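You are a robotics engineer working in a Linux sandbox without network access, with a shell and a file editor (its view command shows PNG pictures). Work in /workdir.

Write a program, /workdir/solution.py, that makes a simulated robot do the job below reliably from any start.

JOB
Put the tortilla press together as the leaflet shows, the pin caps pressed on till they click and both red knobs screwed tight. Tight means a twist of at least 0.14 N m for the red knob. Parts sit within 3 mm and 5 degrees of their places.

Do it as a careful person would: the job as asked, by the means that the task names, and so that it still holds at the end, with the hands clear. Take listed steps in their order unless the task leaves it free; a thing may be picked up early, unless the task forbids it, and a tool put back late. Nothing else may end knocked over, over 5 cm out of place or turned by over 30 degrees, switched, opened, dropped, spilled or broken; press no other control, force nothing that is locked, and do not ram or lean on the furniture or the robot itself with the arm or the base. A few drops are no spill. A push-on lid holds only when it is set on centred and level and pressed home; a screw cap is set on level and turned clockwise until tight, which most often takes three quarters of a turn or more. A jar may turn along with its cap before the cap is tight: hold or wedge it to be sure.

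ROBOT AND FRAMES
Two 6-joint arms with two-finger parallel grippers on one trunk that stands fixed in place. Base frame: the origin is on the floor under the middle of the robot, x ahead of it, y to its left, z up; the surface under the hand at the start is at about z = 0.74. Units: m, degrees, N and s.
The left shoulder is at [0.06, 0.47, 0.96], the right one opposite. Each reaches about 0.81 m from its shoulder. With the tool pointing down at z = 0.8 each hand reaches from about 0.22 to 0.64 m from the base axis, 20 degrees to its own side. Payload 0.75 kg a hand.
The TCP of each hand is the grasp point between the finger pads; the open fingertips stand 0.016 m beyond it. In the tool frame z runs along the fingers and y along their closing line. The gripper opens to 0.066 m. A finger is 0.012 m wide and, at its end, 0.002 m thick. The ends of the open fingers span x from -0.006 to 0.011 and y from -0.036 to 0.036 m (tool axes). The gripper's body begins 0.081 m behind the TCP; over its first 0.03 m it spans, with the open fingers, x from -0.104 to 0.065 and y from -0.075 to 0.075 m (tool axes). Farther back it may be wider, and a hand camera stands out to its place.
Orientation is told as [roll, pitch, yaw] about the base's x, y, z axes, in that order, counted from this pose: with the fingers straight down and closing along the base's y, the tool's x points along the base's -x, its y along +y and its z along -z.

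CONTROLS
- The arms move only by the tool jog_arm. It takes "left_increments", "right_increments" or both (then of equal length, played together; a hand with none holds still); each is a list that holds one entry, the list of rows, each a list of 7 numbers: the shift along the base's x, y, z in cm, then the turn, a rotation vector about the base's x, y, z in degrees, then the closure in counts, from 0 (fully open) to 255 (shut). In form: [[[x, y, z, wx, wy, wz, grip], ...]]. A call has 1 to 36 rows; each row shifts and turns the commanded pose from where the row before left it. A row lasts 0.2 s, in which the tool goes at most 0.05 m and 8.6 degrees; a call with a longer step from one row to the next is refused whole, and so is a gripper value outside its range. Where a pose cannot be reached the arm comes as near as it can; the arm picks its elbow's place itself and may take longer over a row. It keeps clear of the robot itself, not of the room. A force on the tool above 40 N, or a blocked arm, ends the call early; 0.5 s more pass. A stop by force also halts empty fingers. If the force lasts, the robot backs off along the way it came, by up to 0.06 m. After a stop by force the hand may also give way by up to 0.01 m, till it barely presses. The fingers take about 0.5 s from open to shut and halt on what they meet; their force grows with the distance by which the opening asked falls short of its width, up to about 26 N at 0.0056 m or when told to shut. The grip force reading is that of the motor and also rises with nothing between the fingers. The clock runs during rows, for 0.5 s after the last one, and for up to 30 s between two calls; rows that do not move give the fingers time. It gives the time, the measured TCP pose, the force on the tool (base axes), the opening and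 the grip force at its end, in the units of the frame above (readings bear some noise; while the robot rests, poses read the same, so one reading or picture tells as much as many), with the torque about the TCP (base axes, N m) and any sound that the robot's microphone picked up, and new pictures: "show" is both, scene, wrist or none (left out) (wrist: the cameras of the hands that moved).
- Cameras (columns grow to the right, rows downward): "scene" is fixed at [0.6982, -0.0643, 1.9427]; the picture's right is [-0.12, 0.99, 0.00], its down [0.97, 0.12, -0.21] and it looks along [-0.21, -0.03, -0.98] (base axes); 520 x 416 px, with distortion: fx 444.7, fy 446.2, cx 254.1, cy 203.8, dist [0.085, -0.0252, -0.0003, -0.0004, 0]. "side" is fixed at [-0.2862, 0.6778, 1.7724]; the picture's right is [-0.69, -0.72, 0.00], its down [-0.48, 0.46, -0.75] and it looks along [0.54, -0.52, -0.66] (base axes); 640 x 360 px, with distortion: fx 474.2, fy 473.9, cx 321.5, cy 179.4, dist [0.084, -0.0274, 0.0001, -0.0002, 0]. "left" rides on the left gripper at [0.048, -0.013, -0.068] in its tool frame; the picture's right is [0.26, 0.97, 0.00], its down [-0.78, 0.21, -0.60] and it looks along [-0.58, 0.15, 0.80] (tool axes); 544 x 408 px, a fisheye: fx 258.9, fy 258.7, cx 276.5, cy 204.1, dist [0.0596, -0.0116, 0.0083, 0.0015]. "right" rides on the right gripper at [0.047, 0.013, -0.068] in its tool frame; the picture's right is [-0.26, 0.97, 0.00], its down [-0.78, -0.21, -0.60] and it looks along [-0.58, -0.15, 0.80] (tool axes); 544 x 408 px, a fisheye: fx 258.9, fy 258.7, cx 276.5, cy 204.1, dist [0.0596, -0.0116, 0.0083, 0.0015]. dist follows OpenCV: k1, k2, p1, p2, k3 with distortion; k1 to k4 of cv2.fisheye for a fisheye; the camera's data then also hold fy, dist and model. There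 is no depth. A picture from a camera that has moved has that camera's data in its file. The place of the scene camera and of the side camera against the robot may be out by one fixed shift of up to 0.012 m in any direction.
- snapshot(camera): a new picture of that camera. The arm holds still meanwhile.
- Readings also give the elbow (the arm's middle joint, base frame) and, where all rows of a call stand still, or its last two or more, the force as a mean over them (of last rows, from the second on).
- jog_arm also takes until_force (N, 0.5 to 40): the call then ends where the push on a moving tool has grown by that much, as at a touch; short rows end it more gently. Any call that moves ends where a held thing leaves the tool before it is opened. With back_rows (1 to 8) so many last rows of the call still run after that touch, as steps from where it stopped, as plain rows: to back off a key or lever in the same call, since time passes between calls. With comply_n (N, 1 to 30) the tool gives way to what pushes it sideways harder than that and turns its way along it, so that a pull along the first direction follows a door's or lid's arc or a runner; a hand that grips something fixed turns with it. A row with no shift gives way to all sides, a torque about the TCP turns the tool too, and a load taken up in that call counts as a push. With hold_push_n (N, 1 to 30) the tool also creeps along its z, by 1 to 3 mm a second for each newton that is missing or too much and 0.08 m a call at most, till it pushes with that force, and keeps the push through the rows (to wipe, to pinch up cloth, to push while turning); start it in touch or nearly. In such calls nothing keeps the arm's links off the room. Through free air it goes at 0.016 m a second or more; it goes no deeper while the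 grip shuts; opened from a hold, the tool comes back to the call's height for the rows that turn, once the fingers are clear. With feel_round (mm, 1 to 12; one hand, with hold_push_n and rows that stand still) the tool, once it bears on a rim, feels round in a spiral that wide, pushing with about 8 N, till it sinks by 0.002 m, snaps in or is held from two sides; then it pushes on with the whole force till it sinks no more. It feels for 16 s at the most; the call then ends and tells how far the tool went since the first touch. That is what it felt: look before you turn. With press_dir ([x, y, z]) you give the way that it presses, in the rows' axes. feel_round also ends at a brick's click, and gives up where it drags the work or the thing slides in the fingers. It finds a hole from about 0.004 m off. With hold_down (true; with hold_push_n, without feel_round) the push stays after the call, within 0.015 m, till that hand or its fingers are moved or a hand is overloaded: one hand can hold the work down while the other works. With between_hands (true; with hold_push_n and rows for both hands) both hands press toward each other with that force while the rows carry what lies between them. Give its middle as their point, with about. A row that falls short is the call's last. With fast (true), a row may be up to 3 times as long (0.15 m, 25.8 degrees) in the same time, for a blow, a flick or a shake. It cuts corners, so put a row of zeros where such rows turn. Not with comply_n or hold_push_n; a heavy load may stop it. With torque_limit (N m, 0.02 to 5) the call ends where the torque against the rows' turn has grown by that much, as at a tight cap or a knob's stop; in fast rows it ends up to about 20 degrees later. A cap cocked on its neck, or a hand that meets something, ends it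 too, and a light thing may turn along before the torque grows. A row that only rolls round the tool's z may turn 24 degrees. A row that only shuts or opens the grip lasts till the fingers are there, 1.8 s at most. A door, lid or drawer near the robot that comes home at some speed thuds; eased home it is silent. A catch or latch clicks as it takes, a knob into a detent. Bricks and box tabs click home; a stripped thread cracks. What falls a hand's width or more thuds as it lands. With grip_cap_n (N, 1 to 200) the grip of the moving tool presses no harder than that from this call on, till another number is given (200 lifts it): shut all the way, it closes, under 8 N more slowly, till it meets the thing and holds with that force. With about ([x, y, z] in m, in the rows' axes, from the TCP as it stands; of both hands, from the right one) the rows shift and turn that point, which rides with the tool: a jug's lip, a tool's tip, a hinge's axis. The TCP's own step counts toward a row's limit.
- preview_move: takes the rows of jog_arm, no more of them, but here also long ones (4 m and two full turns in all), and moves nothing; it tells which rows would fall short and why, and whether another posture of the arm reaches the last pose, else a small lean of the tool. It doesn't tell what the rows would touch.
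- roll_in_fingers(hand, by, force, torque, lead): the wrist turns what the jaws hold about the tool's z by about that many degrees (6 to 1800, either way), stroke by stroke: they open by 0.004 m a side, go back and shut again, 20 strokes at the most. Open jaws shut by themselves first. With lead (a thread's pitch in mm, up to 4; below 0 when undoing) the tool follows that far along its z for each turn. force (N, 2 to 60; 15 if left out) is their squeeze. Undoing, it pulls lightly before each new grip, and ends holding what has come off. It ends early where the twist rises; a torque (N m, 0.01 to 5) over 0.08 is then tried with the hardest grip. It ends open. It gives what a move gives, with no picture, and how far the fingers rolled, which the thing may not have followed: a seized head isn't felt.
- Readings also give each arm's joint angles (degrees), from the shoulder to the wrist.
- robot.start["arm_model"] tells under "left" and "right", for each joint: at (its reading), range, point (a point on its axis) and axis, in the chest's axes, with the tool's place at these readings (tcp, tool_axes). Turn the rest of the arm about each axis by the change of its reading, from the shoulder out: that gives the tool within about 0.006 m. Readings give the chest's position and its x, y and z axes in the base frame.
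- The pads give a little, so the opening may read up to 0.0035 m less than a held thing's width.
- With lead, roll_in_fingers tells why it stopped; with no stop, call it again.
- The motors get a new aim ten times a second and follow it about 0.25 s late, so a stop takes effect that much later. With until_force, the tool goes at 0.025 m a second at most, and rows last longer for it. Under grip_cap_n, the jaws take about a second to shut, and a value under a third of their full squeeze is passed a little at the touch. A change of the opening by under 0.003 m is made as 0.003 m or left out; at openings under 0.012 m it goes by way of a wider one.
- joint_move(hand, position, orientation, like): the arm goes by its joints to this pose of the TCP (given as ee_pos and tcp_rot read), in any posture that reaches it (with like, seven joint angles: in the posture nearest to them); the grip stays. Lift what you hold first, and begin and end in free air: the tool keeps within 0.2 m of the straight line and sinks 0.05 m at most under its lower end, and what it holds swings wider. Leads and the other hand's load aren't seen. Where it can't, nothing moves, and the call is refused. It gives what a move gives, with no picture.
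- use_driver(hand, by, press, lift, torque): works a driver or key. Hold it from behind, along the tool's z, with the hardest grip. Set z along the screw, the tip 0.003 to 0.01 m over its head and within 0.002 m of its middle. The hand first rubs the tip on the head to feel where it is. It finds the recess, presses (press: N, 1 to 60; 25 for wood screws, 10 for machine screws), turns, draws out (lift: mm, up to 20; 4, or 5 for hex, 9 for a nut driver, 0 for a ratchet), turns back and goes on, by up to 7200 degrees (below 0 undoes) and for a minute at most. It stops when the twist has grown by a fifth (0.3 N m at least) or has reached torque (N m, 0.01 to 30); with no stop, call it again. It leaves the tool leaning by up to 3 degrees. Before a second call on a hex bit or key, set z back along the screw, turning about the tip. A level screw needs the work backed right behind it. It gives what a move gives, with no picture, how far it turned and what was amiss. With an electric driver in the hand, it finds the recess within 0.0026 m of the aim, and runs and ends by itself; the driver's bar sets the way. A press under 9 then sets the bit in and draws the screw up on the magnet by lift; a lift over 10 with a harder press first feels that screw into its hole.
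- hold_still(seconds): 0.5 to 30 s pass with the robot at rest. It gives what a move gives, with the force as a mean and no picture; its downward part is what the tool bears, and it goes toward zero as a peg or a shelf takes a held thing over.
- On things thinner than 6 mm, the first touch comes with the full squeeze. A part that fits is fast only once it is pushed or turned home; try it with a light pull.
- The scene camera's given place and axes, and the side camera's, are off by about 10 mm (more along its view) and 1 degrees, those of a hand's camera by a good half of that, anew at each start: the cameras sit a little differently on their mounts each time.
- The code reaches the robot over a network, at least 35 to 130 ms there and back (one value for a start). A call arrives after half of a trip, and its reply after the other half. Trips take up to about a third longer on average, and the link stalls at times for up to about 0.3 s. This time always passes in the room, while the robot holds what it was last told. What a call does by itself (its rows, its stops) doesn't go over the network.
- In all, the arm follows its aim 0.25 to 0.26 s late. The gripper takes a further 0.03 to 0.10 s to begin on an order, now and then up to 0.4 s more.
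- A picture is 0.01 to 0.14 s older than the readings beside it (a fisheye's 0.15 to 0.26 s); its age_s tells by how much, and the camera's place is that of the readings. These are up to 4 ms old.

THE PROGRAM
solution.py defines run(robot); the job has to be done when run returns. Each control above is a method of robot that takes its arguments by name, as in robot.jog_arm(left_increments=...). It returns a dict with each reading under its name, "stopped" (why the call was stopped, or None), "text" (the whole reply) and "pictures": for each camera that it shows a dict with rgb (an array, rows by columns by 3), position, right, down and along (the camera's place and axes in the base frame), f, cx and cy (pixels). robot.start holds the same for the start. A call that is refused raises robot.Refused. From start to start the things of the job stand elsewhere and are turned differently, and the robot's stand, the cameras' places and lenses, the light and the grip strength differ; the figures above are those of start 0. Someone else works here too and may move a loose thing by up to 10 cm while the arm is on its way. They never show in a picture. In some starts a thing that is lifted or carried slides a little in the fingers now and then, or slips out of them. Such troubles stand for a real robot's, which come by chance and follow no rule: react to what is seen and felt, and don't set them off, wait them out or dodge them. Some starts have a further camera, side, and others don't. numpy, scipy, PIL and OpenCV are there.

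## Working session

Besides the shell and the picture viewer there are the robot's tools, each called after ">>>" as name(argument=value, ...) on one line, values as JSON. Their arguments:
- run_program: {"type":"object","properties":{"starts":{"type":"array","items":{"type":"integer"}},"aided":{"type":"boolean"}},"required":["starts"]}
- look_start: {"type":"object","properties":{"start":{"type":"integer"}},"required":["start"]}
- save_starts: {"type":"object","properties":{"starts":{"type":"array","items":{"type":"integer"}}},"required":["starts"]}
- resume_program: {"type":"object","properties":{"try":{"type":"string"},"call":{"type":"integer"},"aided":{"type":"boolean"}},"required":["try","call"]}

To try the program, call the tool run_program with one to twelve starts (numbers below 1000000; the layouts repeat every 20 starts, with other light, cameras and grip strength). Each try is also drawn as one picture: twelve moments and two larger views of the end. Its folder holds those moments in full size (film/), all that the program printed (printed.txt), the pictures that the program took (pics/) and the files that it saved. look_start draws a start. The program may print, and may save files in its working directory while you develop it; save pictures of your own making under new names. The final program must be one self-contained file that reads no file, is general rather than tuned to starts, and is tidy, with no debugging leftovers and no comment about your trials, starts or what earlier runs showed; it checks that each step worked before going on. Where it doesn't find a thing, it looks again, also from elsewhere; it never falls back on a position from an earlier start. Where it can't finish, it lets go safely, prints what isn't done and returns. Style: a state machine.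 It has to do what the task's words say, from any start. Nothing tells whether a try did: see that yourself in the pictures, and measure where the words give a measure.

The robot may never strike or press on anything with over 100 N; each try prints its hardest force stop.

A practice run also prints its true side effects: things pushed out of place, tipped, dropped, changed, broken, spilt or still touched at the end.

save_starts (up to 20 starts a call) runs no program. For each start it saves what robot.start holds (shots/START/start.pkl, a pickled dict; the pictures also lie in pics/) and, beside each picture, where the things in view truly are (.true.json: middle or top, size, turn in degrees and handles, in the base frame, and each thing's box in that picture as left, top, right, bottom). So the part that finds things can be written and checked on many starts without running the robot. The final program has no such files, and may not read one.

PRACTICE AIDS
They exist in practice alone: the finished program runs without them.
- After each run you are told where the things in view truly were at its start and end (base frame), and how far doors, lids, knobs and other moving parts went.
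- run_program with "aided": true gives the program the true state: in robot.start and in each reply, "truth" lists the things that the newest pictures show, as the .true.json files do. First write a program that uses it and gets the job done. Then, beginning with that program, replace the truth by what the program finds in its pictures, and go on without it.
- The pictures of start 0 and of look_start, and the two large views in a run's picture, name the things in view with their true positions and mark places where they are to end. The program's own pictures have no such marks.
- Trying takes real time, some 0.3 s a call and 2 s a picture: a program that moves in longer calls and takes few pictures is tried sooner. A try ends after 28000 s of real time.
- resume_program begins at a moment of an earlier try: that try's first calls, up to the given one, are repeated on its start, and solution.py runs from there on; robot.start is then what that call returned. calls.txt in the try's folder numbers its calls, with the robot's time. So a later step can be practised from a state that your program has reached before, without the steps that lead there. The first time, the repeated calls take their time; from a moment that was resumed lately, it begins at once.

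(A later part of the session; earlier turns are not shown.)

```bash
cd /workdir && cat src/b_shapes.py && cat t42.py && cat t43.py
```

```text
# ---------------------------------------------------------------- shapes of the parts, in mm

WOOD, RED, GREEN, PAPER, OTHER, CLOTH = range(6)


def prism(outline, low, high, axis=2):
    return np.vstack([np.insert(np.array(outline, float), axis, h, axis=1) for h in (low, high)])


def block(low, high):
    return np.array(list(itertools.product(*zip(low, high))), float)


def outline(left, right, low, high, below=0.0, above=0.0):
    """A rectangle with its lower and upper corners cut off."""
    lower = [(left, low + below), (left + below, low), (right - below, low), (right, low + below)]
    upper = [(right, high - above), (right - above, high), (left + above, high), (left, high - above)]
    return np.array(lower[:4 if below else 1] + ([] if below else lower[3:]) + (upper if above else upper[1:3]))


def board(profile, half_width, bevel=1.0):
    """A profile in the x-z plane, drawn out along y, with bevelled edges."""
    along = unit(np.roll(profile, -1, 0) - profile)
    inward = np.c_[-along[:, 1], along[:, 0]]
    before = np.roll(inward, 1, 0)
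    inner = profile + bevel * (inward + before) / (1 + np.sum(inward * before, 1, keepdims=True))
    return np.vstack([prism(profile, bevel - half_width, half_width - bevel, 1),
                      prism(inner, -half_width, half_width, 1)])


def lathe(profile, axis, centre=(0, 0, 0), sides=24):
    """A solid of (position, radius) pairs around one axis."""
    a = (np.arange(sides) + 0.5) * 2 * math.pi / sides
    return np.vstack([np.insert(r * np.c_[np.cos(a), np.sin(a)], axis, h, axis=1) for h, r in profile]) + centre


def spread(count):
    return (np.arange(count) * 0.618034 + 0.3) % 1


class Shape:
    """A union of convex pieces, with samples of its edges and of its surface."""

    def __init__(self, pieces, material=None, holes=(), boxes=None, step=1.0, skin=90, rounded=False):
        self.material, self.holes, self.step = material, holes, step / 1000
        self.pieces = [v / 1000 for v, _ in pieces]
        self.colours = [c for _, c in pieces]
        hulls = [ConvexHull(v) for v in self.pieces]
        self.planes = [h.equations[np.unique(h.equations.round(5), axis=0, return_index=True)[1]] for h in hulls]
        self.balls = np.array([self.ball(v) for v in self.pieces])
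        self.bound = self.ball(np.vstack(self.pieces))
        spans = np.array(boxes) / 1000 if boxes else np.array([(v.min(0), v.max(0)) for v in self.pieces])
        self.boxes = [(s.mean(0), (s[1] - s[0]) / 2) for s in spans]
        self.boxed = boxes is not None or all(len(p) < 20 for p in self.planes) and material != "paper"
        if material:
            self.sample_edges(hulls, holes)
            self.sample_skin(hulls, skin)
            self.smooth |= rounded
            self.points = np.vstack([self.skin, self.P[self.rank < 150 / len(self.P)]])

    @staticmethod
    def ball(points):
        centre = (points.min(0) + points.max(0)) / 2
        return np.r_[centre, norm(points - centre, axis=1).max()]

    def sample_edges(self, hulls, holes):
        rows = []
        for hull, colour in zip(hulls, self.colours):
            normals = hull.equations[:, :3]
            for i, k in itertools.product(range(len(normals)), range(3)):
                j = hull.neighbors[i, k]
                if j > i and normals[i] @ normals[j] < 0.9999:
                    a, b = hull.points[np.delete(hull.simplices[i], k)]
                    n = max(1, round(norm(b - a) / self.step))
                    same = np.r_[unit(b - a), normals[i], normals[j], colour]
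                    rows.append(np.c_[np.linspace(a, b, 2 * n + 1)[1::2], np.tile(same, (n, 1))])
        E = np.vstack(rows)
        for one, two in ((slice(6, 9), slice(9, 12)), (slice(9, 12), slice(6, 9))):
            n1, n2 = E[:, one], E[:, two]
            onward = unit(n2 - n1 * np.sum(n1 * n2, 1, keepdims=True))
            E = E[~self.inside(E[:, :3] + 2e-4 * onward - 2e-5 * n1) & ~self.inside(E[:, :3] + 2e-4 * n1 - 2e-5 * onward)]
        solid = len(E)
        for centre, normal, radius, colour in holes:
            ring = unit(lathe([(0, 1)], int(np.argmax(np.abs(normal))), sides=round(6.28e-3 * radius / self.step)))
            same = np.tile(np.r_[normal, normal, colour], (len(ring), 1))
            E = np.vstack([E, np.c_[(centre + ring * radius) / 1000, np.cross(normal, ring), same]])
        self.P, self.T, self.A, self.B = E[:, :3], E[:, 3:6], E[:, 6:9], E[:, 9:12]
        self.colour, self.rank = E[:, 12].astype(int), spread(len(E))
        self.mark = (np.arange(len(E)) >= solid) | (self.colour == OTHER)
        self.smooth = (np.sum(self.A * self.B, 1) > 0.8) & (np.arange(len(E)) < solid)

    def sample_skin(self, hulls, count):
        faces = np.vstack([h.points[h.simplices] for h in hulls])
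        normals = np.vstack([h.equations[:, :3] for h in hulls])
        colours = np.concatenate([[c] * len(h.simplices) for h, c in zip(hulls, self.colours)])
        area = norm(np.cross(faces[:, 1] - faces[:, 0], faces[:, 2] - faces[:, 0]), axis=1) / 2
        rng = np.random.default_rng(0)
        pick = rng.choice(len(area), 20 * count, p=area / area.sum())
        points = np.einsum("ij,ijk->ik", rng.dirichlet(np.ones(3), len(pick)), faces[pick])
        outer = ~self.inside(points + 1e-4 * normals[pick])
        points, pick = points[outer], pick[outer]
        both, chosen, gap = np.c_[points, normals[pick] * 0.15 * self.bound[3]], [], np.inf
        for _ in range(count):
            chosen.append(np.argmax(gap))
            gap = np.minimum(gap, norm(both - both[chosen[-1]], axis=1))
        owner = np.argmin(norm(both[:, None] - both[chosen], axis=2), 1)
        share = np.bincount(owner, minlength=count) * area.sum() / len(outer)
        self.skin, self.skin_colour = points[chosen], colours[pick[chosen]]
        self.skin_area = normals[pick[chosen]] * share[:, None]

    def inside(self, points):
        return np.any([(points @ p[:, :3].T + p[:, 3]).max(1) < 0 for p in self.planes], 0)

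    def distance(self, points):
        """Signed distance of points from the shape, on the safe side."""
        if not self.boxed:
            return np.min([(points @ p[:, :3].T + p[:, 3]).max(1) for p in self.planes], 0)
        gaps = [np.abs(points - centre) - half for centre, half in self.boxes]
        return np.min([norm(np.maximum(g, 0), axis=1) + np.minimum(g.max(1), 0) for g in gaps], 0)

    def cast(self, origin, rays):
        """Distance along each unit ray to the shape; infinite where it misses."""
        found = np.full(len(rays), np.inf)
        to = self.balls[:, :3] - origin
        ahead = rays @ to.T
        near = (np.sum(to * to, 1) - np.maximum(ahead, 0) ** 2 < self.balls[:, 3] ** 2)
        for k in np.flatnonzero(near.any(0)):
            planes, which = self.planes[k], np.flatnonzero(near[:, k])
            slope = rays[which] @ planes[:, :3].T
            t = -(planes[:, :3] @ origin + planes[:, 3]) / np.where(np.abs(slope) < 1e-12, 1e-12, slope)
            enter, leave = np.where(slope < 0, t, 0).max(1), np.where(slope < 0, np.inf, t).min(1)
            found[which] = np.minimum(found[which], np.where(np.maximum(enter, 0) < leave, enter, np.inf))
        return found


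SLOT_X, SLOT_Y, BASE_TOP = 109.7, 26.5, 31.5
PLATE_STUD, LEVER_STUD = np.array([-55.5, -58, 18]), np.array([120, 0, 28])


def base_shape():
    pieces, inner = [], 94.7
    for low, high, half, flare in ((0, 12, 10.6, 2), (12, BASE_TOP, 6.5, 3)):
        pieces.append(block((-inner, -90, low), (inner, 90, high)))
        a, b = SLOT_Y - half, SLOT_Y + half
        tongue = [(inner, a), (124, a), (130, a - flare), (inner, -a), (124, -a), (130, flare - a)]
        cheek = [(inner, b), (124, b), (130, b + flare), (130, 82), (122, 90), (inner, 90)]
        pieces += [prism(np.array(tongue) * (sx, 1), low, high) for sx in (1, -1)]
        pieces += [prism(np.array(cheek) * s, low, high) for s in itertools.product((1, -1), repeat=2)]
    boxes = [((-inner, -90, 0), (inner, 90, BASE_TOP))]
    boxes += [((-130, a, 0), (130, b, BASE_TOP)) for a, b in ((-90, -33), (-20, 20), (33, 90))]
    return Shape([(v, WOOD) for v in pieces], "base", boxes=boxes, step=2, skin=220)


def bores(x, z, half_width):
    return [(np.array([x, s * half_width, z]), s * Y, 7.0, WOOD) for s in (1, -1)]


def stud(at):
    return lathe([(0, 2.7), (10, 2.7)], 2, at, 12)


def upright_shape(height):
    pieces = [board(outline(-15, 15, 0, 11), 10), board(outline(-15, 15, 9, 34.5), 6),
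              board(outline(-15, 15, 32.5, height, above=6), 10)]
    return Shape([(v, WOOD) for v in pieces], "pale", bores(0, height - 18, 10), skin=140,
                 boxes=[((-15, -10, 0), (15, 10, height))])


def studded(pieces, at, material, holes, skin):
    """The plate or the lever, with the stud for its knob."""
    return Shape([(v, WOOD) for v in pieces] + [(stud(at), OTHER)], material, holes, step=1.5, skin=skin,
                 boxes=[(v.min(0), v.max(0)) for v in (*pieces, stud(at))])


def plate_shape():
    angles = np.radians(np.arange(4)[:, None] * 90 + np.arange(0, 91, 30))
    corners = 75 * np.array([(1, 1), (-1, 1), (-1, -1), (1, -1)])[:, None] + 10 * np.dstack([np.cos(angles), np.sin(angles)])
    slab = board(corners.reshape(-1, 2), 9, 2)[:, [0, 2, 1]] + 9 * Z
    rib = board(np.array([(-70, 15), (85, 15), (85, 46), (-64, 46), (-70, 40)]), 15)
    tongue = board(np.array([(75, 18.5), (119, 18.5), (125, 24.5), (125, 40), (119, 46), (75, 46)]), 15)
    return studded([slab, rib, tongue], PLATE_STUD, "plate", bores(110, 32, 15), 260)


CAP_PROFILE = [(h, r / math.cos(math.pi / 8)) for h, r in ((-9, 10.1), (-8.1, 11), (8.1, 11), (9, 10.1))]
KNOB_PROFILE = [(0, 10), (19.8, 16.7), (29.8, 15.4), (36, 10.3)]
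SHAPES = {
    "leaflet": Shape([(prism([(-97, 0), (55, 265), (97, 0)], -210, 210, 1), PAPER)], "paper", step=4, skin=200),
    "base": base_shape(),
    "plate": plate_shape(),
    "lever": studded([board(outline(-140.5, 140.5, 0, 28, 6, 6), 15, 2)], LEVER_STUD, "pale", bores(-126, 14, 15), 200),
    "rest": Shape([(block((-37.5, -55, 0), (37.5, 55, 16)), WOOD)], "rest", step=2,
                  boxes=[((-37.5, -55, 0), (37.5, 55, 22))]),
    "tall": upright_shape(110),
    "short": upright_shape(82),
    "pin": Shape([(lathe([(-6, 11), (6, 11)], 0), GREEN), (lathe([(6, 5), (90.5, 5), (93, 3)], 0), WOOD)], "dowel"),
    "cap": Shape([(lathe(CAP_PROFILE, 0, sides=8), GREEN)], "green", [(np.array([-9, 0, 0]), -X, 7.0, GREEN)],
                 [((-9, -11, -11), (9, 11, 11))], step=0.7, skin=70),
    "knob": Shape([(lathe(KNOB_PROFILE, 2), RED)], "red", [(np.zeros(3), -Z, 3.5, RED)], skin=70, rounded=True),
}

FINGER = [np.vstack([block((-0.5, 0.3, 18.5), (7.5, 2.7, 19)), block((-20, 4, -33), (19.5, 22.5, -32.5)),
                     block((-26, 7, -55), (18, 27, -49))]),
          lathe([(7, 10.5), (27, 10.5)], 1, (17.5, 0, -50.5), 12), block((-23, 7, -81), (20, 27, -55))]
FINGERS = [Shape([(v * (1, side, 1), OTHER) for v in FINGER]) for side in (1, -1)]
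PALM = Shape([(block(*span), OTHER) for span in (
    ((-22, -76, -102), (20, 76, -76)), ((-40, -28, -225), (25, 28, -100)), ((-106, -30, -138), (-40, 30, -93)),
    ((20, -26, -95), (65, 26, -68)))])
LINK = Shape([(block((-30, -30, -25), (30, 30, 325)), OTHER)])
STAND = Shape([(block((-400, -700, 690), (177, 700, 833)), OTHER)])
SHELF = Shape([(block((630, 220, 1190), (930, 800, 1330)), OTHER)])
ROOM = [(STAND, np.eye(4)), (SHELF, np.eye(4))]
BERTHS = {kind: Shape([(block((-19, -14, 0), (19, 14, height + 4)), OTHER)]) for kind, height in (("tall", 110), ("short", 82))}


exec(open('/workdir/dev.py').read())
run='026_start42'
W,pic=loadov(ovfiles(run,['98'])[0])
k=[p for p in W.of_kind('knob') if p.pose()[2,2]<0][0]
T0=k.pose()
for c in ('98','100','163','184'):
    W,pic=loadov(ovfiles(run,[c])[0]);k=[p for p in W.of_kind('knob') if p.pose()[2,2]<0][0]
    for p in W.parts:p.shape=SHAPES[p.kind]
    T=k.pose();W.put(k,None,T,*[about(T[:3,2]*0.02,0,sigmas((3,3,1.5),12))]*2)
    for i in range(2):
        e=W.observe(pic,[k])[k];print(c,'q %.2f s %.1f'%(e.quality,e.surprise),e.taken,apply(k.pose(),Z*0.02)*1000,k.pose()[:3,2],'%.0f'%math.degrees(math.acos(k.pose()[2,2])))
exec(open('/workdir/dev.py').read())
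from scipy.optimize import least_squares
D=[]
def grab(run,c):
    W,pic=loadov(ovfiles(run,[c])[0])
    for k in W.of_kind('knob'):
        C=W.relation(pic.camera,k)[0];m=apply(C,Z*0.02)
        if not k.known or norm(m)>0.17:continue
        uv=pic.project(m)
        if not pic.shows(uv[None])[0]:continue
        rgb=pic.raw.astype(float);a=(rgb[...,0]-rgb[...,1])/(rgb.sum(2)+20)
        a=cv2.resize(a,None,fx=4,fy=4,interpolation=cv2.INTER_CUBIC)
        n,lab=cv2.connectedComponents((a>0.075).astype(np.uint8));l=lab[int(uv[1]*4),int(uv[0]*4)]
        if l==0:continue
        cs=max(cv2.findContours((lab==l).astype(np.uint8),cv2.RETR_EXTERNAL,cv2.CHAIN_APPROX_NONE)[0],key=len)[:,0].astype(float)
        if len(cs)>1600:continue
        px=(cs[::len(cs)//60]+0.5)/4-0.5
        K=np.array([[pic.focal[0],0,pic.centre[0]],[0,pic.focal[1],pic.centre[1]],[0,0,1.]])
        r=cv2.fisheye.undistortPoints(px[None],K,np.array(pic.dist[:4],float))[0]
        D.append((run,c,C,unit(np.c_[r,np.ones(len(r))]),k.pose()[2,2]>0.9))
for c in ('98','100','163','184','182','161','119','121'):
    try:grab('026_start42',c)
    except Exception as e:pass
for c in ('40','42','63','65','59'):grab('025_start42',c)
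for run in ('025_start41','025_start47','025_start55','025_start57'):
    L=[int(l.split()[0][1:]) for l in open('/workdir/runs/%s/notes.txt'%run) if 'gripped knob' in l]
    for n in L:
        for f in sorted(glob.glob('/workdir/runs/%s/ov/*'%run)):
            c=int(os.path.basename(f)[:4])
            if n-9<c<n and 'scene' not in f:grab(run,str(c))
print(len(D))
H=np.array([0,5,10,14,17,20,23,26,29,31.5,33.5,35,36])
def miss(R,C,rays):
    Ci=inv(C);o=Ci[:3,3]*1000;d=rays@Ci[:3,:3].T
    t=-(d@(o-Z*20));v=unit((o+d*t[:,None])-Z*20)
    best=None
    side=unit(np.cross(d,v));out=[]
    for a in np.radians(np.linspace(-70,70,29)):
        n=v*np.cos(a)+side*np.sin(a)
        sup=(np.hypot(n[:,0],n[:,1])[:,None]*R+n[:,2:]*H).max(1)
        out.append(n@o-sup)
    return np.max(out,0)
def pose(C,x):return C@frame(Z*0.02)@nudged(np.eye(4),np.r_[x[:3]/1000,np.radians(x[3:5]),0])@frame(-Z*0.02)
R0=np.interp(H,*np.transpose(KNOB_PROFILE))
def res(x):
    R=x[:len(H)];o=[np.diff(np.diff(R)/np.diff(H))*0.3,[(R.max()-16.9)*20]]
    for i,(run,c,C,rays,up) in enumerate(D):
        p=x[len(H)+5*i:][:5];o+=[miss(R,pose(C,p),rays),p/np.array([2,2,1,1,1] if up else [8,8,3,25,25])]
    return np.concatenate(o)
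x=np.r_[R0,np.zeros(5*len(D))]
s=least_squares(res,x,loss='soft_l1',f_scale=0.3,max_nfev=25,diff_step=None,x_scale=1)
print(np.c_[H,R0,s.x[:len(H)]].T)
for i,(run,c,C,rays,up) in enumerate(D):
    p=s.x[len(H)+5*i:][:5];print(run[-2:],c,p.round(1),'%.2f'%np.median(np.abs(miss(s.x[:len(H)],pose(C,p),rays))),end=' | ')
```

```bash
cd /workdir && export OMP_NUM_THREADS=1 && cat ed.py && python3 t42.py; cat src/e_search.py
```

```text
def sub(f,a,b,n=1):
    f='/workdir/src/'+f;s=open(f).read(); assert s.count(a)>=1,(f,a); assert n==0 or s.count(a)==1,('many',f,a); open(f,'w').write(s.replace(a,b))
def cut(f,a,b,new):
    """replace from the start of a up to (not including) b"""
    f='/workdir/src/'+f;s=open(f).read();i=s.index(a);j=s.index(b,i+1) if b else len(s);open(f,'w').write(s[:i]+new+s[j:])
98 q 0.70 s 0.9 True [339.76 208.77 756.35] [-0.07 -0.11 -0.99] 173
98 q 0.70 s 0.7 True [339.83 208.89 756.55] [-0.07 -0.14 -0.99] 171
100 q 0.56 s 1.2 True [338.64 208.7  755.24] [-0.13 -0.   -0.99] 173
100 q 0.75 s 2.7 True [337.13 201.04 753.98] [-0.12  0.14 -0.98] 170
163 q 0.56 s 1.5 True [340.7  209.54 758.64] [ 0.   -0.02 -1.  ] 179
163 q 0.59 s 0.4 True [340.75 209.58 758.91] [ 0.   -0.03 -1.  ] 178
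184 q 0.67 s 3.0 True [338.97 204.44 755.02] [-0.08  0.22 -0.97] 167
184 q 0.77 s 2.1 True [339.1  204.44 755.65] [-0.08  0.29 -0.95] 163
# ---------------------------------------------------------------- finding parts

def lying(height, axis, degrees):
    return frame((0, 0, height / 1000), turn(axis, degrees))


RESTS = {kind: [np.eye(4)] for kind in SHAPES}
RESTS["cap"] = [lying(11, X, 0), lying(9, Y, 90), lying(9, Y, -90)]
RESTS["pin"] = [lying(10.6, Y, 3.8)]
RESTS["knob"] += [lying(18.5, Y, 95), lying(9.5, Y, 71), lying(36, Y, 180)]
for name in ("tall", "short"):
    RESTS[name] += [lying(10, X, 90), lying(15, Y, 90)]
PIN_PLACES = [frame((-0.046, y, 0.021)) for y in (0.028, -0.028)]
TABLE_AREA = (0.18, 0.9, -0.62, 0.6)
TABLE_TOP = Shape([(block((x, y, -1), (x + 195, y + 230, 0)), OTHER)
                   for x in range(160, 930, 195) for y in range(-630, 700, 230)])


class View:
    """What speaks for and against a part of each colour at each pixel, leaving out what is explained already."""

    def __init__(self, world, picture):
        world.set_state(picture.state)
        self.picture, self.eye = picture, world.cameras[picture.camera].pose()
        self.known = picture.valid * self.cover(TABLE_TOP, frame(Z * TABLE))
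        if picture.camera not in SIDES:
            self.known *= 1 - self.cover(SHELF, np.eye(4))
        for side in SIDES:
            for shape, T in world.arm_shapes(side):
                if side != picture.camera or shape in FINGERS:
                    self.known *= 1 - self.cover(shape, T)
        maps = picture.maps
        self.against = np.maximum.reduce([maps[CLOTH]] + [0.5 * m for m in maps[:OTHER]])
        self.claims = [m.copy() for m in maps[:OTHER]]
        for part in world.parts:
            if part.known:
                self.explain(part.shape, part.pose())

    def cover(self, shape, T):
        return cv2.dilate(self.picture.silhouette(shape, inv(self.eye) @ T), np.ones((5, 5)))

    def explain(self, shape, T):
        free = 1 - self.cover(shape, T)
        self.against = self.against * free
        for colour in range(OTHER) if PAPER in shape.colours else {WOOD, *shape.colours} - {OTHER}:
            self.claims[colour] *= free

    def votes(self, colour):
        claim = self.claims[colour]
        return (claim - self.against * (1 - claim)) * self.known


def evidence(views, shape, rest, spots, count=None):
    """For each (x, y, z, yaw): the area that the shape would explain in all views, less what speaks against it,
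    the area that is judged at all, and the area that it would cover."""
    spin_z = spin(2, spots[:, 3]).astype(np.float32).swapaxes(1, 2)
    points = apply(rest, shape.skin[:count]).astype(np.float32) @ spin_z + spots[:, None, :3].astype(np.float32)
    areas = (shape.skin_area[:count] @ rest[:3, :3].T).astype(np.float32) @ spin_z
    colours, total = shape.skin_colour[:count], np.zeros((3, len(spots)))
    for view in views:
        eye = view.eye.astype(np.float32)
        sight = points - eye[:3, 3]
        facing = np.maximum(-np.einsum("nmk,nmk->nm", areas, sight), 0) / np.sqrt(np.einsum("nmk,nmk->nm", sight, sight))
        uv = view.picture.project(sight @ eye[:3, :3])
        for colour in set(colours) - {OTHER}:
            mine = colours == colour
            votes = sample(view.maps[colour], uv[:, mine])
            total[0] += np.sum(votes * facing[:, mine], 1)
            total[1] += np.sum(np.abs(votes) * facing[:, mine], 1)
        total[2] += facing.sum(1) / len(views)
    return total


def search(views, shape, rests, area, floor, rng):
    """The pose of a shape at rest within (x0, x1, y0, y1) that explains the most: (pose, score, purity, views)."""
    for view in views:
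        view.maps = {c: view.votes(c) for c in set(shape.colours) - {OTHER}}
    size = min(max(shape.bound[3] / 8, 0.005), 0.015)
    grid = np.stack(np.meshgrid(np.arange(*area[:2], size), np.arange(*area[2:], size)), -1)
    best, colour = (None, 0.0, 0.0, 0.0), shape.colours[0]
    for rest in rests:
        middle = apply(rest, np.median(shape.skin[shape.skin_colour == colour], 0))
        rest = shifted(rest, -middle * (1, 1, 0))
        seeds = np.dstack([grid, floor(grid) + middle[2]])
        votes = sum(sample(v.maps[colour], v.picture.project(apply(inv(v.eye), seeds))) for v in views)
        seeds = seeds[votes > min(0.6, 0.4 * votes.max() + 0.1)] - Z * middle[2]
        if not len(seeds):
            continue
        turns = int(np.clip(9000 / len(seeds), 3, 24))
        spots = np.c_[np.repeat(seeds, turns, 0), spread(turns * len(seeds)) * 2 * math.pi][rng.permutation(turns * len(seeds))[:12000]]
        spots = spots[np.argsort(-evidence(views, shape, rest, spots, 24)[0])[:60]]
        spots = np.vstack([spots + (0, 0, 0, k * math.pi / 2) for k in range(4)])
        for scale in (1.0, 0.6, 0.35, 0.2, 0.0):
            score, judged, covered = evidence(views, shape, rest, spots)
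            top = np.argsort(-score)[:16]
            if scale:
                noise = rng.normal(size=(240, 4)) * (size, size, 0, min(0.5, 2 * size / shape.bound[3])) * scale
                spots = np.vstack([spots[top], np.repeat(spots[top], 15, 0) + noise])
        k = top[0]
        if score[k] > best[1]:
            best = (frame(spots[k, :3], spin(2, spots[k, 3])) @ rest, score[k], score[k] / judged[k], judged[k] / covered[k])
    return best


class Finder:
    """Finds parts in a set of pictures and enters them in the world."""

    TURNS = {"plate": (0, 90, 180, 270), "tall": (0, 45, 90, 135), "short": (0, 45, 90, 135), "cap": (0, 90, 180, 270)}

    def __init__(self, world, pictures):
        self.world, self.pictures, self.now = world, pictures, world.state
        for picture in pictures:
            picture.develop()
        self.renew()

    def renew(self):
        self.views = [View(self.world, p) for p in self.pictures]
        self.world.set_state(self.now)

    def each_picture(self):
        for picture in self.pictures:
            self.world.set_state(picture.state)
            yield picture
        self.world.set_state(self.now)

    def floor(self, xy, below):
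        """Height of what a loose part would rest on: the table, or one of the broad parts below."""
        height = np.full(xy.shape[:-1], TABLE)
        for part in below:
            T, (centre, half) = part.pose(), part.shape.boxes[0]
            over = np.all(np.abs((xy - T[:2, 3]) @ T[:2, :2]) < (0.13 if part.kind == "base" else half[0], half[1]), -1)
            height = np.where(over, np.maximum(height, T[2, 3] + centre[2] + half[2]), height)
        return height

    def candidate(self, kind, area=TABLE_AREA, fallen=False, rests=None):
        below = [p for p in self.world.parts if fallen and p.known and p.kind in ("base", "plate")]
        T, score, purity, seen = search(self.views, SHAPES[kind], rests or RESTS[kind][:None if fallen else 1], area,
                                        lambda xy: self.floor(xy, below), self.world.rng)
        note("candidate", kind, None if T is None else T[:3, 3], "%.4f %.2f %.2f" % (score, purity, seen))  #D
        return (T, score) if purity > (0.4 if kind in ("cap", "knob") else 0.6) and seen > 0.45 else (None, 0.0)

    def judge(self, part, T):
        """How well the part's edges, and its holes and studs, would agree with all the pictures at the pose T."""
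        world, total = self.world, np.zeros(2)
        turning = float(np.clip(0.5 / part.shape.bound[3], 3, 10))
        if part.kind == "knob" and T[2, 2] < 0.9:
            world.put(part, None, T, *[about(T[:3, 2] * 0.02, 0, sigmas((3, 3, 1.5), 12))] * 2)
        else:
            world.put(part, None, T, sigmas((3, 3, 0.4), (0.3, 0.3, 0.01 if part.kind == "knob" else turning)))
        for picture in self.each_picture():
            edges = world.measure(picture, part)
            if edges:
                total += edges.score, mark_contrast(picture, part.shape, edges.pose, world.scene_from(picture.camera, [part]))
        part.known = False
        return total

    def enter(self, guesses):
        """Enter the best of these guesses (part, pose, whether at its ordinary rest), turned the likeliest way."""
        options = []
        for part, T, ordinary in guesses:
            middle = apply(T, part.shape.bound[:3] * (part.kind != "plate"))
            turns = self.TURNS.get(part.kind, (0,)) if ordinary else (0, 180)
            options += [(part, turned(T, Z, a, middle), 1.25 if ordinary else 1.0) for a in turns]
        part, T, _ = max(options, key=lambda option: self.judge(*option[:2]) @ (1, 40) * option[2])
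        self.judge(part, T)
        part.known, part.certainty = True, 0.0
        self.refine([part])
        for view in self.views:
            view.explain(part.shape, part.pose())
        return part

    def refine(self, parts):
        for picture in self.each_picture():
            self.world.observe(picture, parts, trust=True)

    def calibrate(self, base):
        """Learn the offsets of the arms and cameras from the base. A false first fit would mislead the later ones,
        so each picture of a camera goes first once, and the order that explains the most edges counts."""
        world = self.world
        for camera in ("scene", *SIDES):
            own, start, results = [p for p in self.pictures if p.camera == camera], world.save(), []
            for first in range(len(own)):
                world.restore(start)
                fits = []
                for picture in own[first:] + own[:first]:
                    world.set_state(picture.state)
                    fits += world.observe(picture, [base], trust=True).values()
                results.append((sum(edges.score for edges in fits if edges.taken), world.save()))
            note("calibrate", camera, [round(r[0]) for r in results])  #D
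            world.restore(max(results, key=lambda result: result[0])[1])
        world.set_state(self.now)

    def find(self, kinds, area=TABLE_AREA, fallen=False):
        """Find as many of the missing parts of these look-alike kinds as the pictures show."""
        while True:
            missing = list({p.kind: p for p in self.world.parts if p.kind in kinds and not p.known}.values())
            found = [(p, *self.candidate(p.kind, area, fallen)) for p in missing]
            part, T, _ = max(found, key=lambda c: c[2], default=[None] * 3)
            if T is None:
                return
            guesses = [(p, T, True) for p in missing]
            if fallen and len(RESTS[part.kind]) > 1:
                x, y, _ = apply(T, part.shape.bound[:3])
                spot = x - 0.03, x + 0.03, y - 0.03, y + 0.03
                nearby = [(p, self.candidate(p.kind, spot, True, [rest])[0], k == 0) for p in missing for k, rest in enumerate(RESTS[p.kind])]
                guesses = [guess for guess in nearby if guess[1] is not None] or guesses
            self.enter(guesses)

    def find_pins_on_rest(self):
        rest = self.world.of_kind("rest")[0]
        for pin in self.world.of_kind("pin"):
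            if rest.known and not pin.known:
                places = [rest.pose() @ frame(R=turn(Z, a)) @ place for a in (0, 180) for place in PIN_PLACES]
                for view in self.views:
                    view.maps = {GREEN: view.votes(GREEN), WOOD: np.zeros_like(view.known)}
                spots = np.array([(*T[:3, 3], math.radians(heading(T[:3, 0]))) for T in places])
                score, judged, _ = evidence(self.views, pin.shape, np.eye(4), spots)
                if score.max() > 1e-4 and score.max() > 0.3 * judged[np.argmax(score)]:
                    self.enter([(pin, places[np.argmax(score)], True)])

    def find_all(self, area=TABLE_AREA, fallen=False):
        for kinds in ("leaflet", "base", "plate", "lever", "rest", "knob", "pin", "tall short", "knob", "cap"):
            if kinds == "pin":
                self.find_pins_on_rest()
            self.find(kinds.split(), area, fallen)
```

```bash
cd /workdir && cat src/j_job.py
```

```text
# ---------------------------------------------------------------- the job

WORK_X, WORK_Y = 0.38, 0.0
ELBOW_ROOM = Shape([(block((-185, -125, 0), (185, 125, 200)), OTHER)])
MOST_ATTEMPTS, MOST_SETBACKS = 18, 40


def leaflet_steps(world):
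    """The seats in the leaflet's order. In the base's frame the short uprights are at +x and the front is at -y."""
    (base,), (plate,), (lever,) = (world.of_kind(kind) for kind in ("base", "plate", "lever"))
    short, tall = ([Seat(f"{kind} upright", kind, base, (x, y, 0), lead=(0, 0, 15)) for y in (-SLOT_Y, SLOT_Y)]
                   for kind, x in (("short", SLOT_X), ("tall", -SLOT_X)))
    steps, knobs = short + tall, []
    for part, uprights, place, hole, stud in ((plate, short, (0, 0, 32), (110, 0, 32), PLATE_STUD),
                                              (lever, tall, (16, 0, 78), (-126, 0, 14), LEVER_STUD)):
        bar = Seat(part.kind, part.kind, base, place, lead=hole, needs=uprights)
        x, z = uprights[0].local[0, 3] * 1000, place[2] + hole[2]
        pin = Seat(f"{part.kind}'s pin", "pin", base, (x, -42.5, z), 90, (93, 0, 0), ["left"], [bar, *uprights])
        steps += [bar, pin, Seat(f"{part.kind}'s cap", "cap", base, (x, 47, z), 90, (-9, 0, 0), ["right"], [pin])]
        knobs.append(Seat(f"{part.kind}'s knob", "knob", part, stud, needs=[bar]))
    return steps + knobs


class Job(Fitter):
    """The state machine. Each state is a method that returns the next state."""

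    def __init__(self, robot):
        super().__init__(robot)
        self.seats = leaflet_steps(self.world)
        self.work, self.base_ready = flat(WORK_X, WORK_Y, 180), False
        self.seat = self.move = self.arm = None
        self.furthest = self.attempts = self.setbacks = self.final_checks = 0

    def run(self, state="survey"):
        while state != "end":
            dev_checkpoint(self, state)  #D
            try:
                state = getattr(self, state)()
            except Exception as trouble:
                print(f"Setback: {trouble}.")
                dev_trouble()  #D
                self.setbacks, self.attempts = self.setbacks + 1, self.attempts + 1
                self.planner.whim = 2.0
                exhausted = self.setbacks > MOST_SETBACKS or self.attempts > MOST_ATTEMPTS + 3
                state = "end" if state == "give_up" else "give_up" if exhausted else "recover"
        undone = [seat.name for seat in self.seats if not seat.done]
        print("Not done: " + ", ".join(undone) + "." if undone else "The press is put together.")

    def survey(self):
        """Calibrate the arms and cameras on the base, and find all parts."""
        world, leaflet = self.world, self.world.parts[0]
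        self.rig.unfold()
        pictures = self.rig.shoot("scene")
        world.doubt_calibration()
        for part in world.parts:
            part.known &= part.parent is not None or part is self.base and self.base_ready
        finder = Finder(world, pictures)
        for part, area in ((self.base, (0.2, 0.75, -0.35, 0.3)), (leaflet, TABLE_AREA)):
            T = part.pose() if part.known else finder.candidate(part.kind, area)[0]
            if T is not None:
                world.put(part, None, T, sigmas((20, 20, 0.3), (0.1, 0.1, 4)))
        finder = Finder(world, pictures + self.sweep(min(self.setbacks, 1)))
        if not self.base.known:
            finder.find(["base"])
        finder.calibrate(self.base)
        leaflet.known = False
        finder.renew()
        finder.find_all(fallen=self.setbacks > 0)
        return "take_stock"

    def take_stock(self):
        """With the hands out of the way, see whether everything is still there, and choose what to do next."""
        self.park()
        if not self.rig.in_step:
            self.rig.unfold()
        self.look("scene")
        self.forget_missing()
        progress = self.base_ready + sum(seat.done for seat in self.seats)
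        if progress > self.furthest:
            self.furthest, self.attempts, self.planner.whim = progress, 0, 0.2
        self.attempts += 1
        self.seat = seat = next((seat for seat in self.seats if not seat.done), None)
        if self.attempts > MOST_ATTEMPTS:
            return "give_up"
        if self.attempts == MOST_ATTEMPTS * 2 // 3:
            return "survey"
        if seat is None:
            return "check"
        if not all(part.known for part in self.world.parts if part.kind in ("base", seat.kind)) or self.vanished:
            return "search"
        if not self.base_ready:
            return "place_base"
        if seat.part:
            return "regrip"
        if not all(joined.inspected for joined in seat.needs if joined.kind in ("short", "tall", "plate", "lever")):
            return "inspect"
        return "plan"

    def forget_missing(self):
        """Parts that the pictures keep speaking against count as lost."""
        fast = [seat.part for seat in self.seats if seat.fast]
        self.vanished = [p for p in self.world.parts if p.known and p not in fast and p.doubt >= (6 if p.parent else 2)]
        for part in self.vanished:
            part.known, part.parent = False, None
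            for seat in self.seats:
                if seat.part is part:
                    seat.part, seat.done = None, False
        if not self.base.known and not any(seat.part for seat in self.seats):
            self.base_ready = False

    def search(self):
        note("missing", [p.kind for p in self.world.parts if not p.known])  #D
        before = self.base.pose()
        Finder(self.world, self.rig.shoot("scene") + self.sweep(1.0)).find_all(fallen=True)
        if self.base.pose()[:3, 0] @ before[:3, 0] < 0:
            self.base.local = self.base.local @ frame(R=turn(Z, 180))
        for seat, part in itertools.product(self.seats, self.planner.loose_parts()):
            if part.kind == seat.kind == "cap" and part.parent is None and norm(seat.offset(part)) < 0.01:
                part.local = frame(part.pose()[:3, 3], seat.pose()[:3, :3])
            if part.parent is None and self.base_ready and not seat.part and seat.holds(part):
                seat.part = part
                self.world.put(part, seat.host, self.seated_pose(seat, part), seat.play, seat.play)
        return "take_stock"

    def place_base(self):
        """Bring the base to where both hands reach all round it, one end toward the robot."""
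        if self.base.pose()[0, 0] > 0:
            self.base.local = self.base.local @ frame(R=turn(Z, 180))
        T = self.base.pose()
        note("base at", T[:2, 3], heading(T[:3, 0]))  #D
        if abs(T[0, 3] - WORK_X) < 0.015 and abs(T[1, 3] - WORK_Y) < 0.025 and abs(wrap(heading(T[:3, 0]), 180)) < 8:
            self.work, self.planner.reserved, self.base_ready = T, [(ELBOW_ROOM, T)], True
            return "plan"
        goals = [(flat(WORK_X + x, WORK_Y + y, yaw), 60 * abs(y)) for x in (-0.005, 0.005) for y in (-0.015, 0, 0.015) for yaw in (0, 180)]
        halfway = [(nudged(T, twist_to(T, goal) * 0.55), fee) for goal, fee in goals if angle(T, goal) < 100]
        drag = self.planner.drag(self.base, goals) or self.planner.drag(self.base, halfway)
        if not drag:
            raise Trouble("there is no way to bring the base within reach of both hands")
        return self.start_drag(drag)

    def start_drag(self, drag):
        note("drag %.1f" % drag.cost, drag.part.kind, drag.side, drag.grasp.point, drag.poses[-1][:2, 3], [p.kind for p in drag.blockers])  #D
        self.planner.reserved = [(ELBOW_ROOM, self.work)] + [(drag.part.shape, T) for T in drag.poses]
        self.move = drag
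        return self.set_aside(drag.blockers) if drag.blockers else "drag"

    def station_for(self, part):
        """Where a part has to go in the end."""
        seat = next(s for s in self.seats if s.kind == part.kind and s.part is None)
        host = self.work if seat.host is self.base else self.work @ seat.needs[0].local
        return seat.station(self.world, host)

    def set_aside(self, parts, depth=0):
        return self.start_moving([(part, self.station_for(part), self.seat) for part in parts], True, depth)

    def start_moving(self, options, aside=False, depth=0):
        """Of these (part, station, seat), choose how one part gets nearer to its station, or just out of the way:
        by a carry, else by a drag, else by first moving what is next to it."""
        carries = [(self.planner.carry(part, station, aside=aside), seat) for part, station, seat in options]
        if any(carry for carry, _ in carries):
            self.move, self.seat = min((c for c in carries if c[0]), key=lambda c: c[0].cost)
            return "take"
        for part, station, _ in options * (depth < 2):
            drag = self.planner.haul(part, station) if part.kind in DRAG_GRASPS else None
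            if drag and not (drag.blockers and aside):
                return self.start_drag(drag)
            near = [p for p in self.planner.loose_parts() if p is not part and self.planner.gap(p, part.pose()[None], part.shape) < 0.05]
            culprits = [p for p in near if self.planner.carry(part, station, [p], aside)]
            if culprits or near and self.planner.carry(part, station, near, aside):
                return self.set_aside(culprits or near, depth + 1)
        part = options[self.attempts % len(options)][0]
        self.world.loosen(part, part.play)
        arm = self.watch([apply(part.pose(), part.shape.bound[:3])], Z)
        self.look(arm.side if arm else "scene")
        raise Trouble(f"no hand can get the {part.kind}")

    def plan(self):
        """Choose the next move toward filling the next seat, or its twin."""
        loose, options = self.planner.loose_parts(), []
        self.planner.reserved = [(ELBOW_ROOM, self.base.pose())]
        for seat in [seat for seat in self.seats if seat.part is None and seat.name == self.seat.name]:
            way = np.array([seat.pose(out) for out in np.linspace(0, seat.depth + 0.02, 4)])
            blockers = [p for p in loose if self.planner.gap(p, way, SHAPES[seat.kind]) < 0.02]
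            own = [(part, seat.station(self.world).check([part]), seat) for part in loose if part.kind == seat.kind]
            if all(station.mounting().min() >= NEVER for _, station, _ in own):
                near = sorted(loose, key=lambda p: norm((p.pose() - way[-1])[:2, 3]))[:4]
                blockers += [p for k, p in enumerate(near) if seat.station(self.world).check(near[:k + 1]).mounting().min() < NEVER][:1]
            if blockers:
                return self.set_aside(blockers)
            options += own
        return self.start_moving(options)

    def drag(self):
        self.slide(self.move)
        return "take_stock"

    def take(self):
        carry, self.arm = self.move, self.arms[self.move.side]
        self.pick_up(self.arm, carry.part, carry.grasp, carry.taken)
        if not carry.mounts:
            self.put_down(self.arm, carry.way)
            return "take_stock"
        self.bring(self.arm, carry.way[-1])
        return "fit"

    def regrip(self):
        """Take hold again of a part that isn't quite home."""
        side, grasp, taken = self.planner.hold(self.seat.part, self.seat.sides)
        self.arm = self.arms[side]
        self.grab(self.arm, self.seat.part, grasp, taken)
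        return "fit"

    def fit(self):
        fit = {"short": self.fit_upright, "tall": self.fit_upright, "plate": self.fit_bar, "lever": self.fit_bar,
               "pin": self.fit_pin, "cap": self.fit_cap, "knob": self.fit_knob}[self.seat.kind]
        self.seat.done = fit(self.arm, self.seat)
        self.seat.inspected = self.seat.done and self.seat.kind in ("plate", "lever")
        return "take_stock"

    def examine(self, seats, target):
        """Look closely at mounted parts with both hands' cameras."""
        for seat in seats:
            self.world.loosen(seat.part, seat.play * 0.6)
        arms = [arm for arm in self.arms.values() if self.watch([target], Z * 1.2 + Y * arm.sign, [arm])]
        for _ in range(2):
            self.look(*[arm.side for arm in arms] or ["scene"])
        for seat in seats:  #D
            note("examined", seat.name, dev_pose(seat, seat.part))  #D

    def inspect(self):
        """Nothing holds the parts in their seats before they are pinned: see that they haven't shifted."""
        seats = [seat for seat in self.seat.needs if not seat.inspected]
        self.examine(seats, np.mean([apply(seat.pose(), seat.lead) for seat in seats], 0) + Z * 0.02)
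        for seat in seats:
            seat.done = seat.inspected = seat.astray(seat.lead) < (0.002 if seat.needs else 0.0017)
        return "take_stock"

    def check(self):
        """Measure the finished press. A hinged group that has shifted is put right by its knob."""
        self.final_checks += 1
        for knob in self.seats[-2:]:
            bar = knob.needs[0]
            group = [bar, *bar.needs] + [seat for seat in self.seats if seat.name.startswith(bar.name + "'s")]
            self.examine(group, apply(bar.pose(), bar.lead * 0.8))
            self.park()
            worst = max(seat.astray(seat.part.shape.bound[:3]) for seat in (bar, *bar.needs))
            knob.done = worst < (0.002 if self.final_checks < 3 else 0.003)
        return "take_stock" if self.final_checks < 4 and not all(seat.done for seat in self.seats) else "end"

    def recover(self):
        """Free the hands: what they hold stays in its seat if it is far enough in, and is put down if not."""
        for arm in self.arms.values():
            part = arm.held
            if part and arm.width() < arm.least_width:
                arm.held, part.known, part.parent = None, False, None
            elif part:
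                self.free_hand(arm, next((seat for seat in self.seats if seat.part is part), self.seat))
                continue
            if Obstacles(self.world, arm.side).of_arm(arm.posture()[None], arm.width())[0] < 0.02:
                self.let_go(arm, arm.width() + 0.012)
        for seat in self.seats:
            if seat.part and seat.part.parent is not seat.host:
                seat.part, seat.done = None, False
        return "take_stock"

    def free_hand(self, arm, seat):
        part = arm.held
        T = part.pose()
        if seat.holds(part) or part.kind == "pin" and seat.part is part and seat.out(part) < seat.stays:
            return self.leave(arm, seat)
        if part.kind == "plate" and T[2, 3] < TABLE + 0.015:
            return self.stand(arm, flat(T[0, 3], T[1, 3], heading(T[:3, 0])))
        if seat.kind == part.kind and seat.out(part) < seat.depth and seat.aside(part) < 0.01:
            if not self.draw_out(arm, seat):
                return self.leave(arm, seat)
        if seat.part is part:
            seat.part, seat.done = None, False
        if not self.other(arm).held:
            self.other(arm).park()
        return self.put_down(arm, self.planner.way_down(arm))

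    def give_up(self):
        """Let go of whatever is still held, as low as it can be brought, and draw the hands back."""
        for arm in self.arms.values():
            if arm.held:
                drop = apply(arm.held.pose(), arm.held.shape.points)[:, 2].min() - TABLE
                below = Obstacles(self.world, arm.side, other_arm=False)
                steps = np.array([arm.solve(lifted(arm.pose(), -d)) for d in np.linspace(0, drop, 30)])
                clear = np.cumprod(below.of_arm(steps, arm.width(), arm.load()) > 0.001).astype(bool)
                arm.follow(steps[clear] if clear.any() else steps[:1])
                arm.held.known, arm.held = False, None
                self.let_go(arm, FULL_OPENING)
        self.park()
        return "end"


def run(robot):
    return dev_run(robot)  #D
    Job(robot).run()
```

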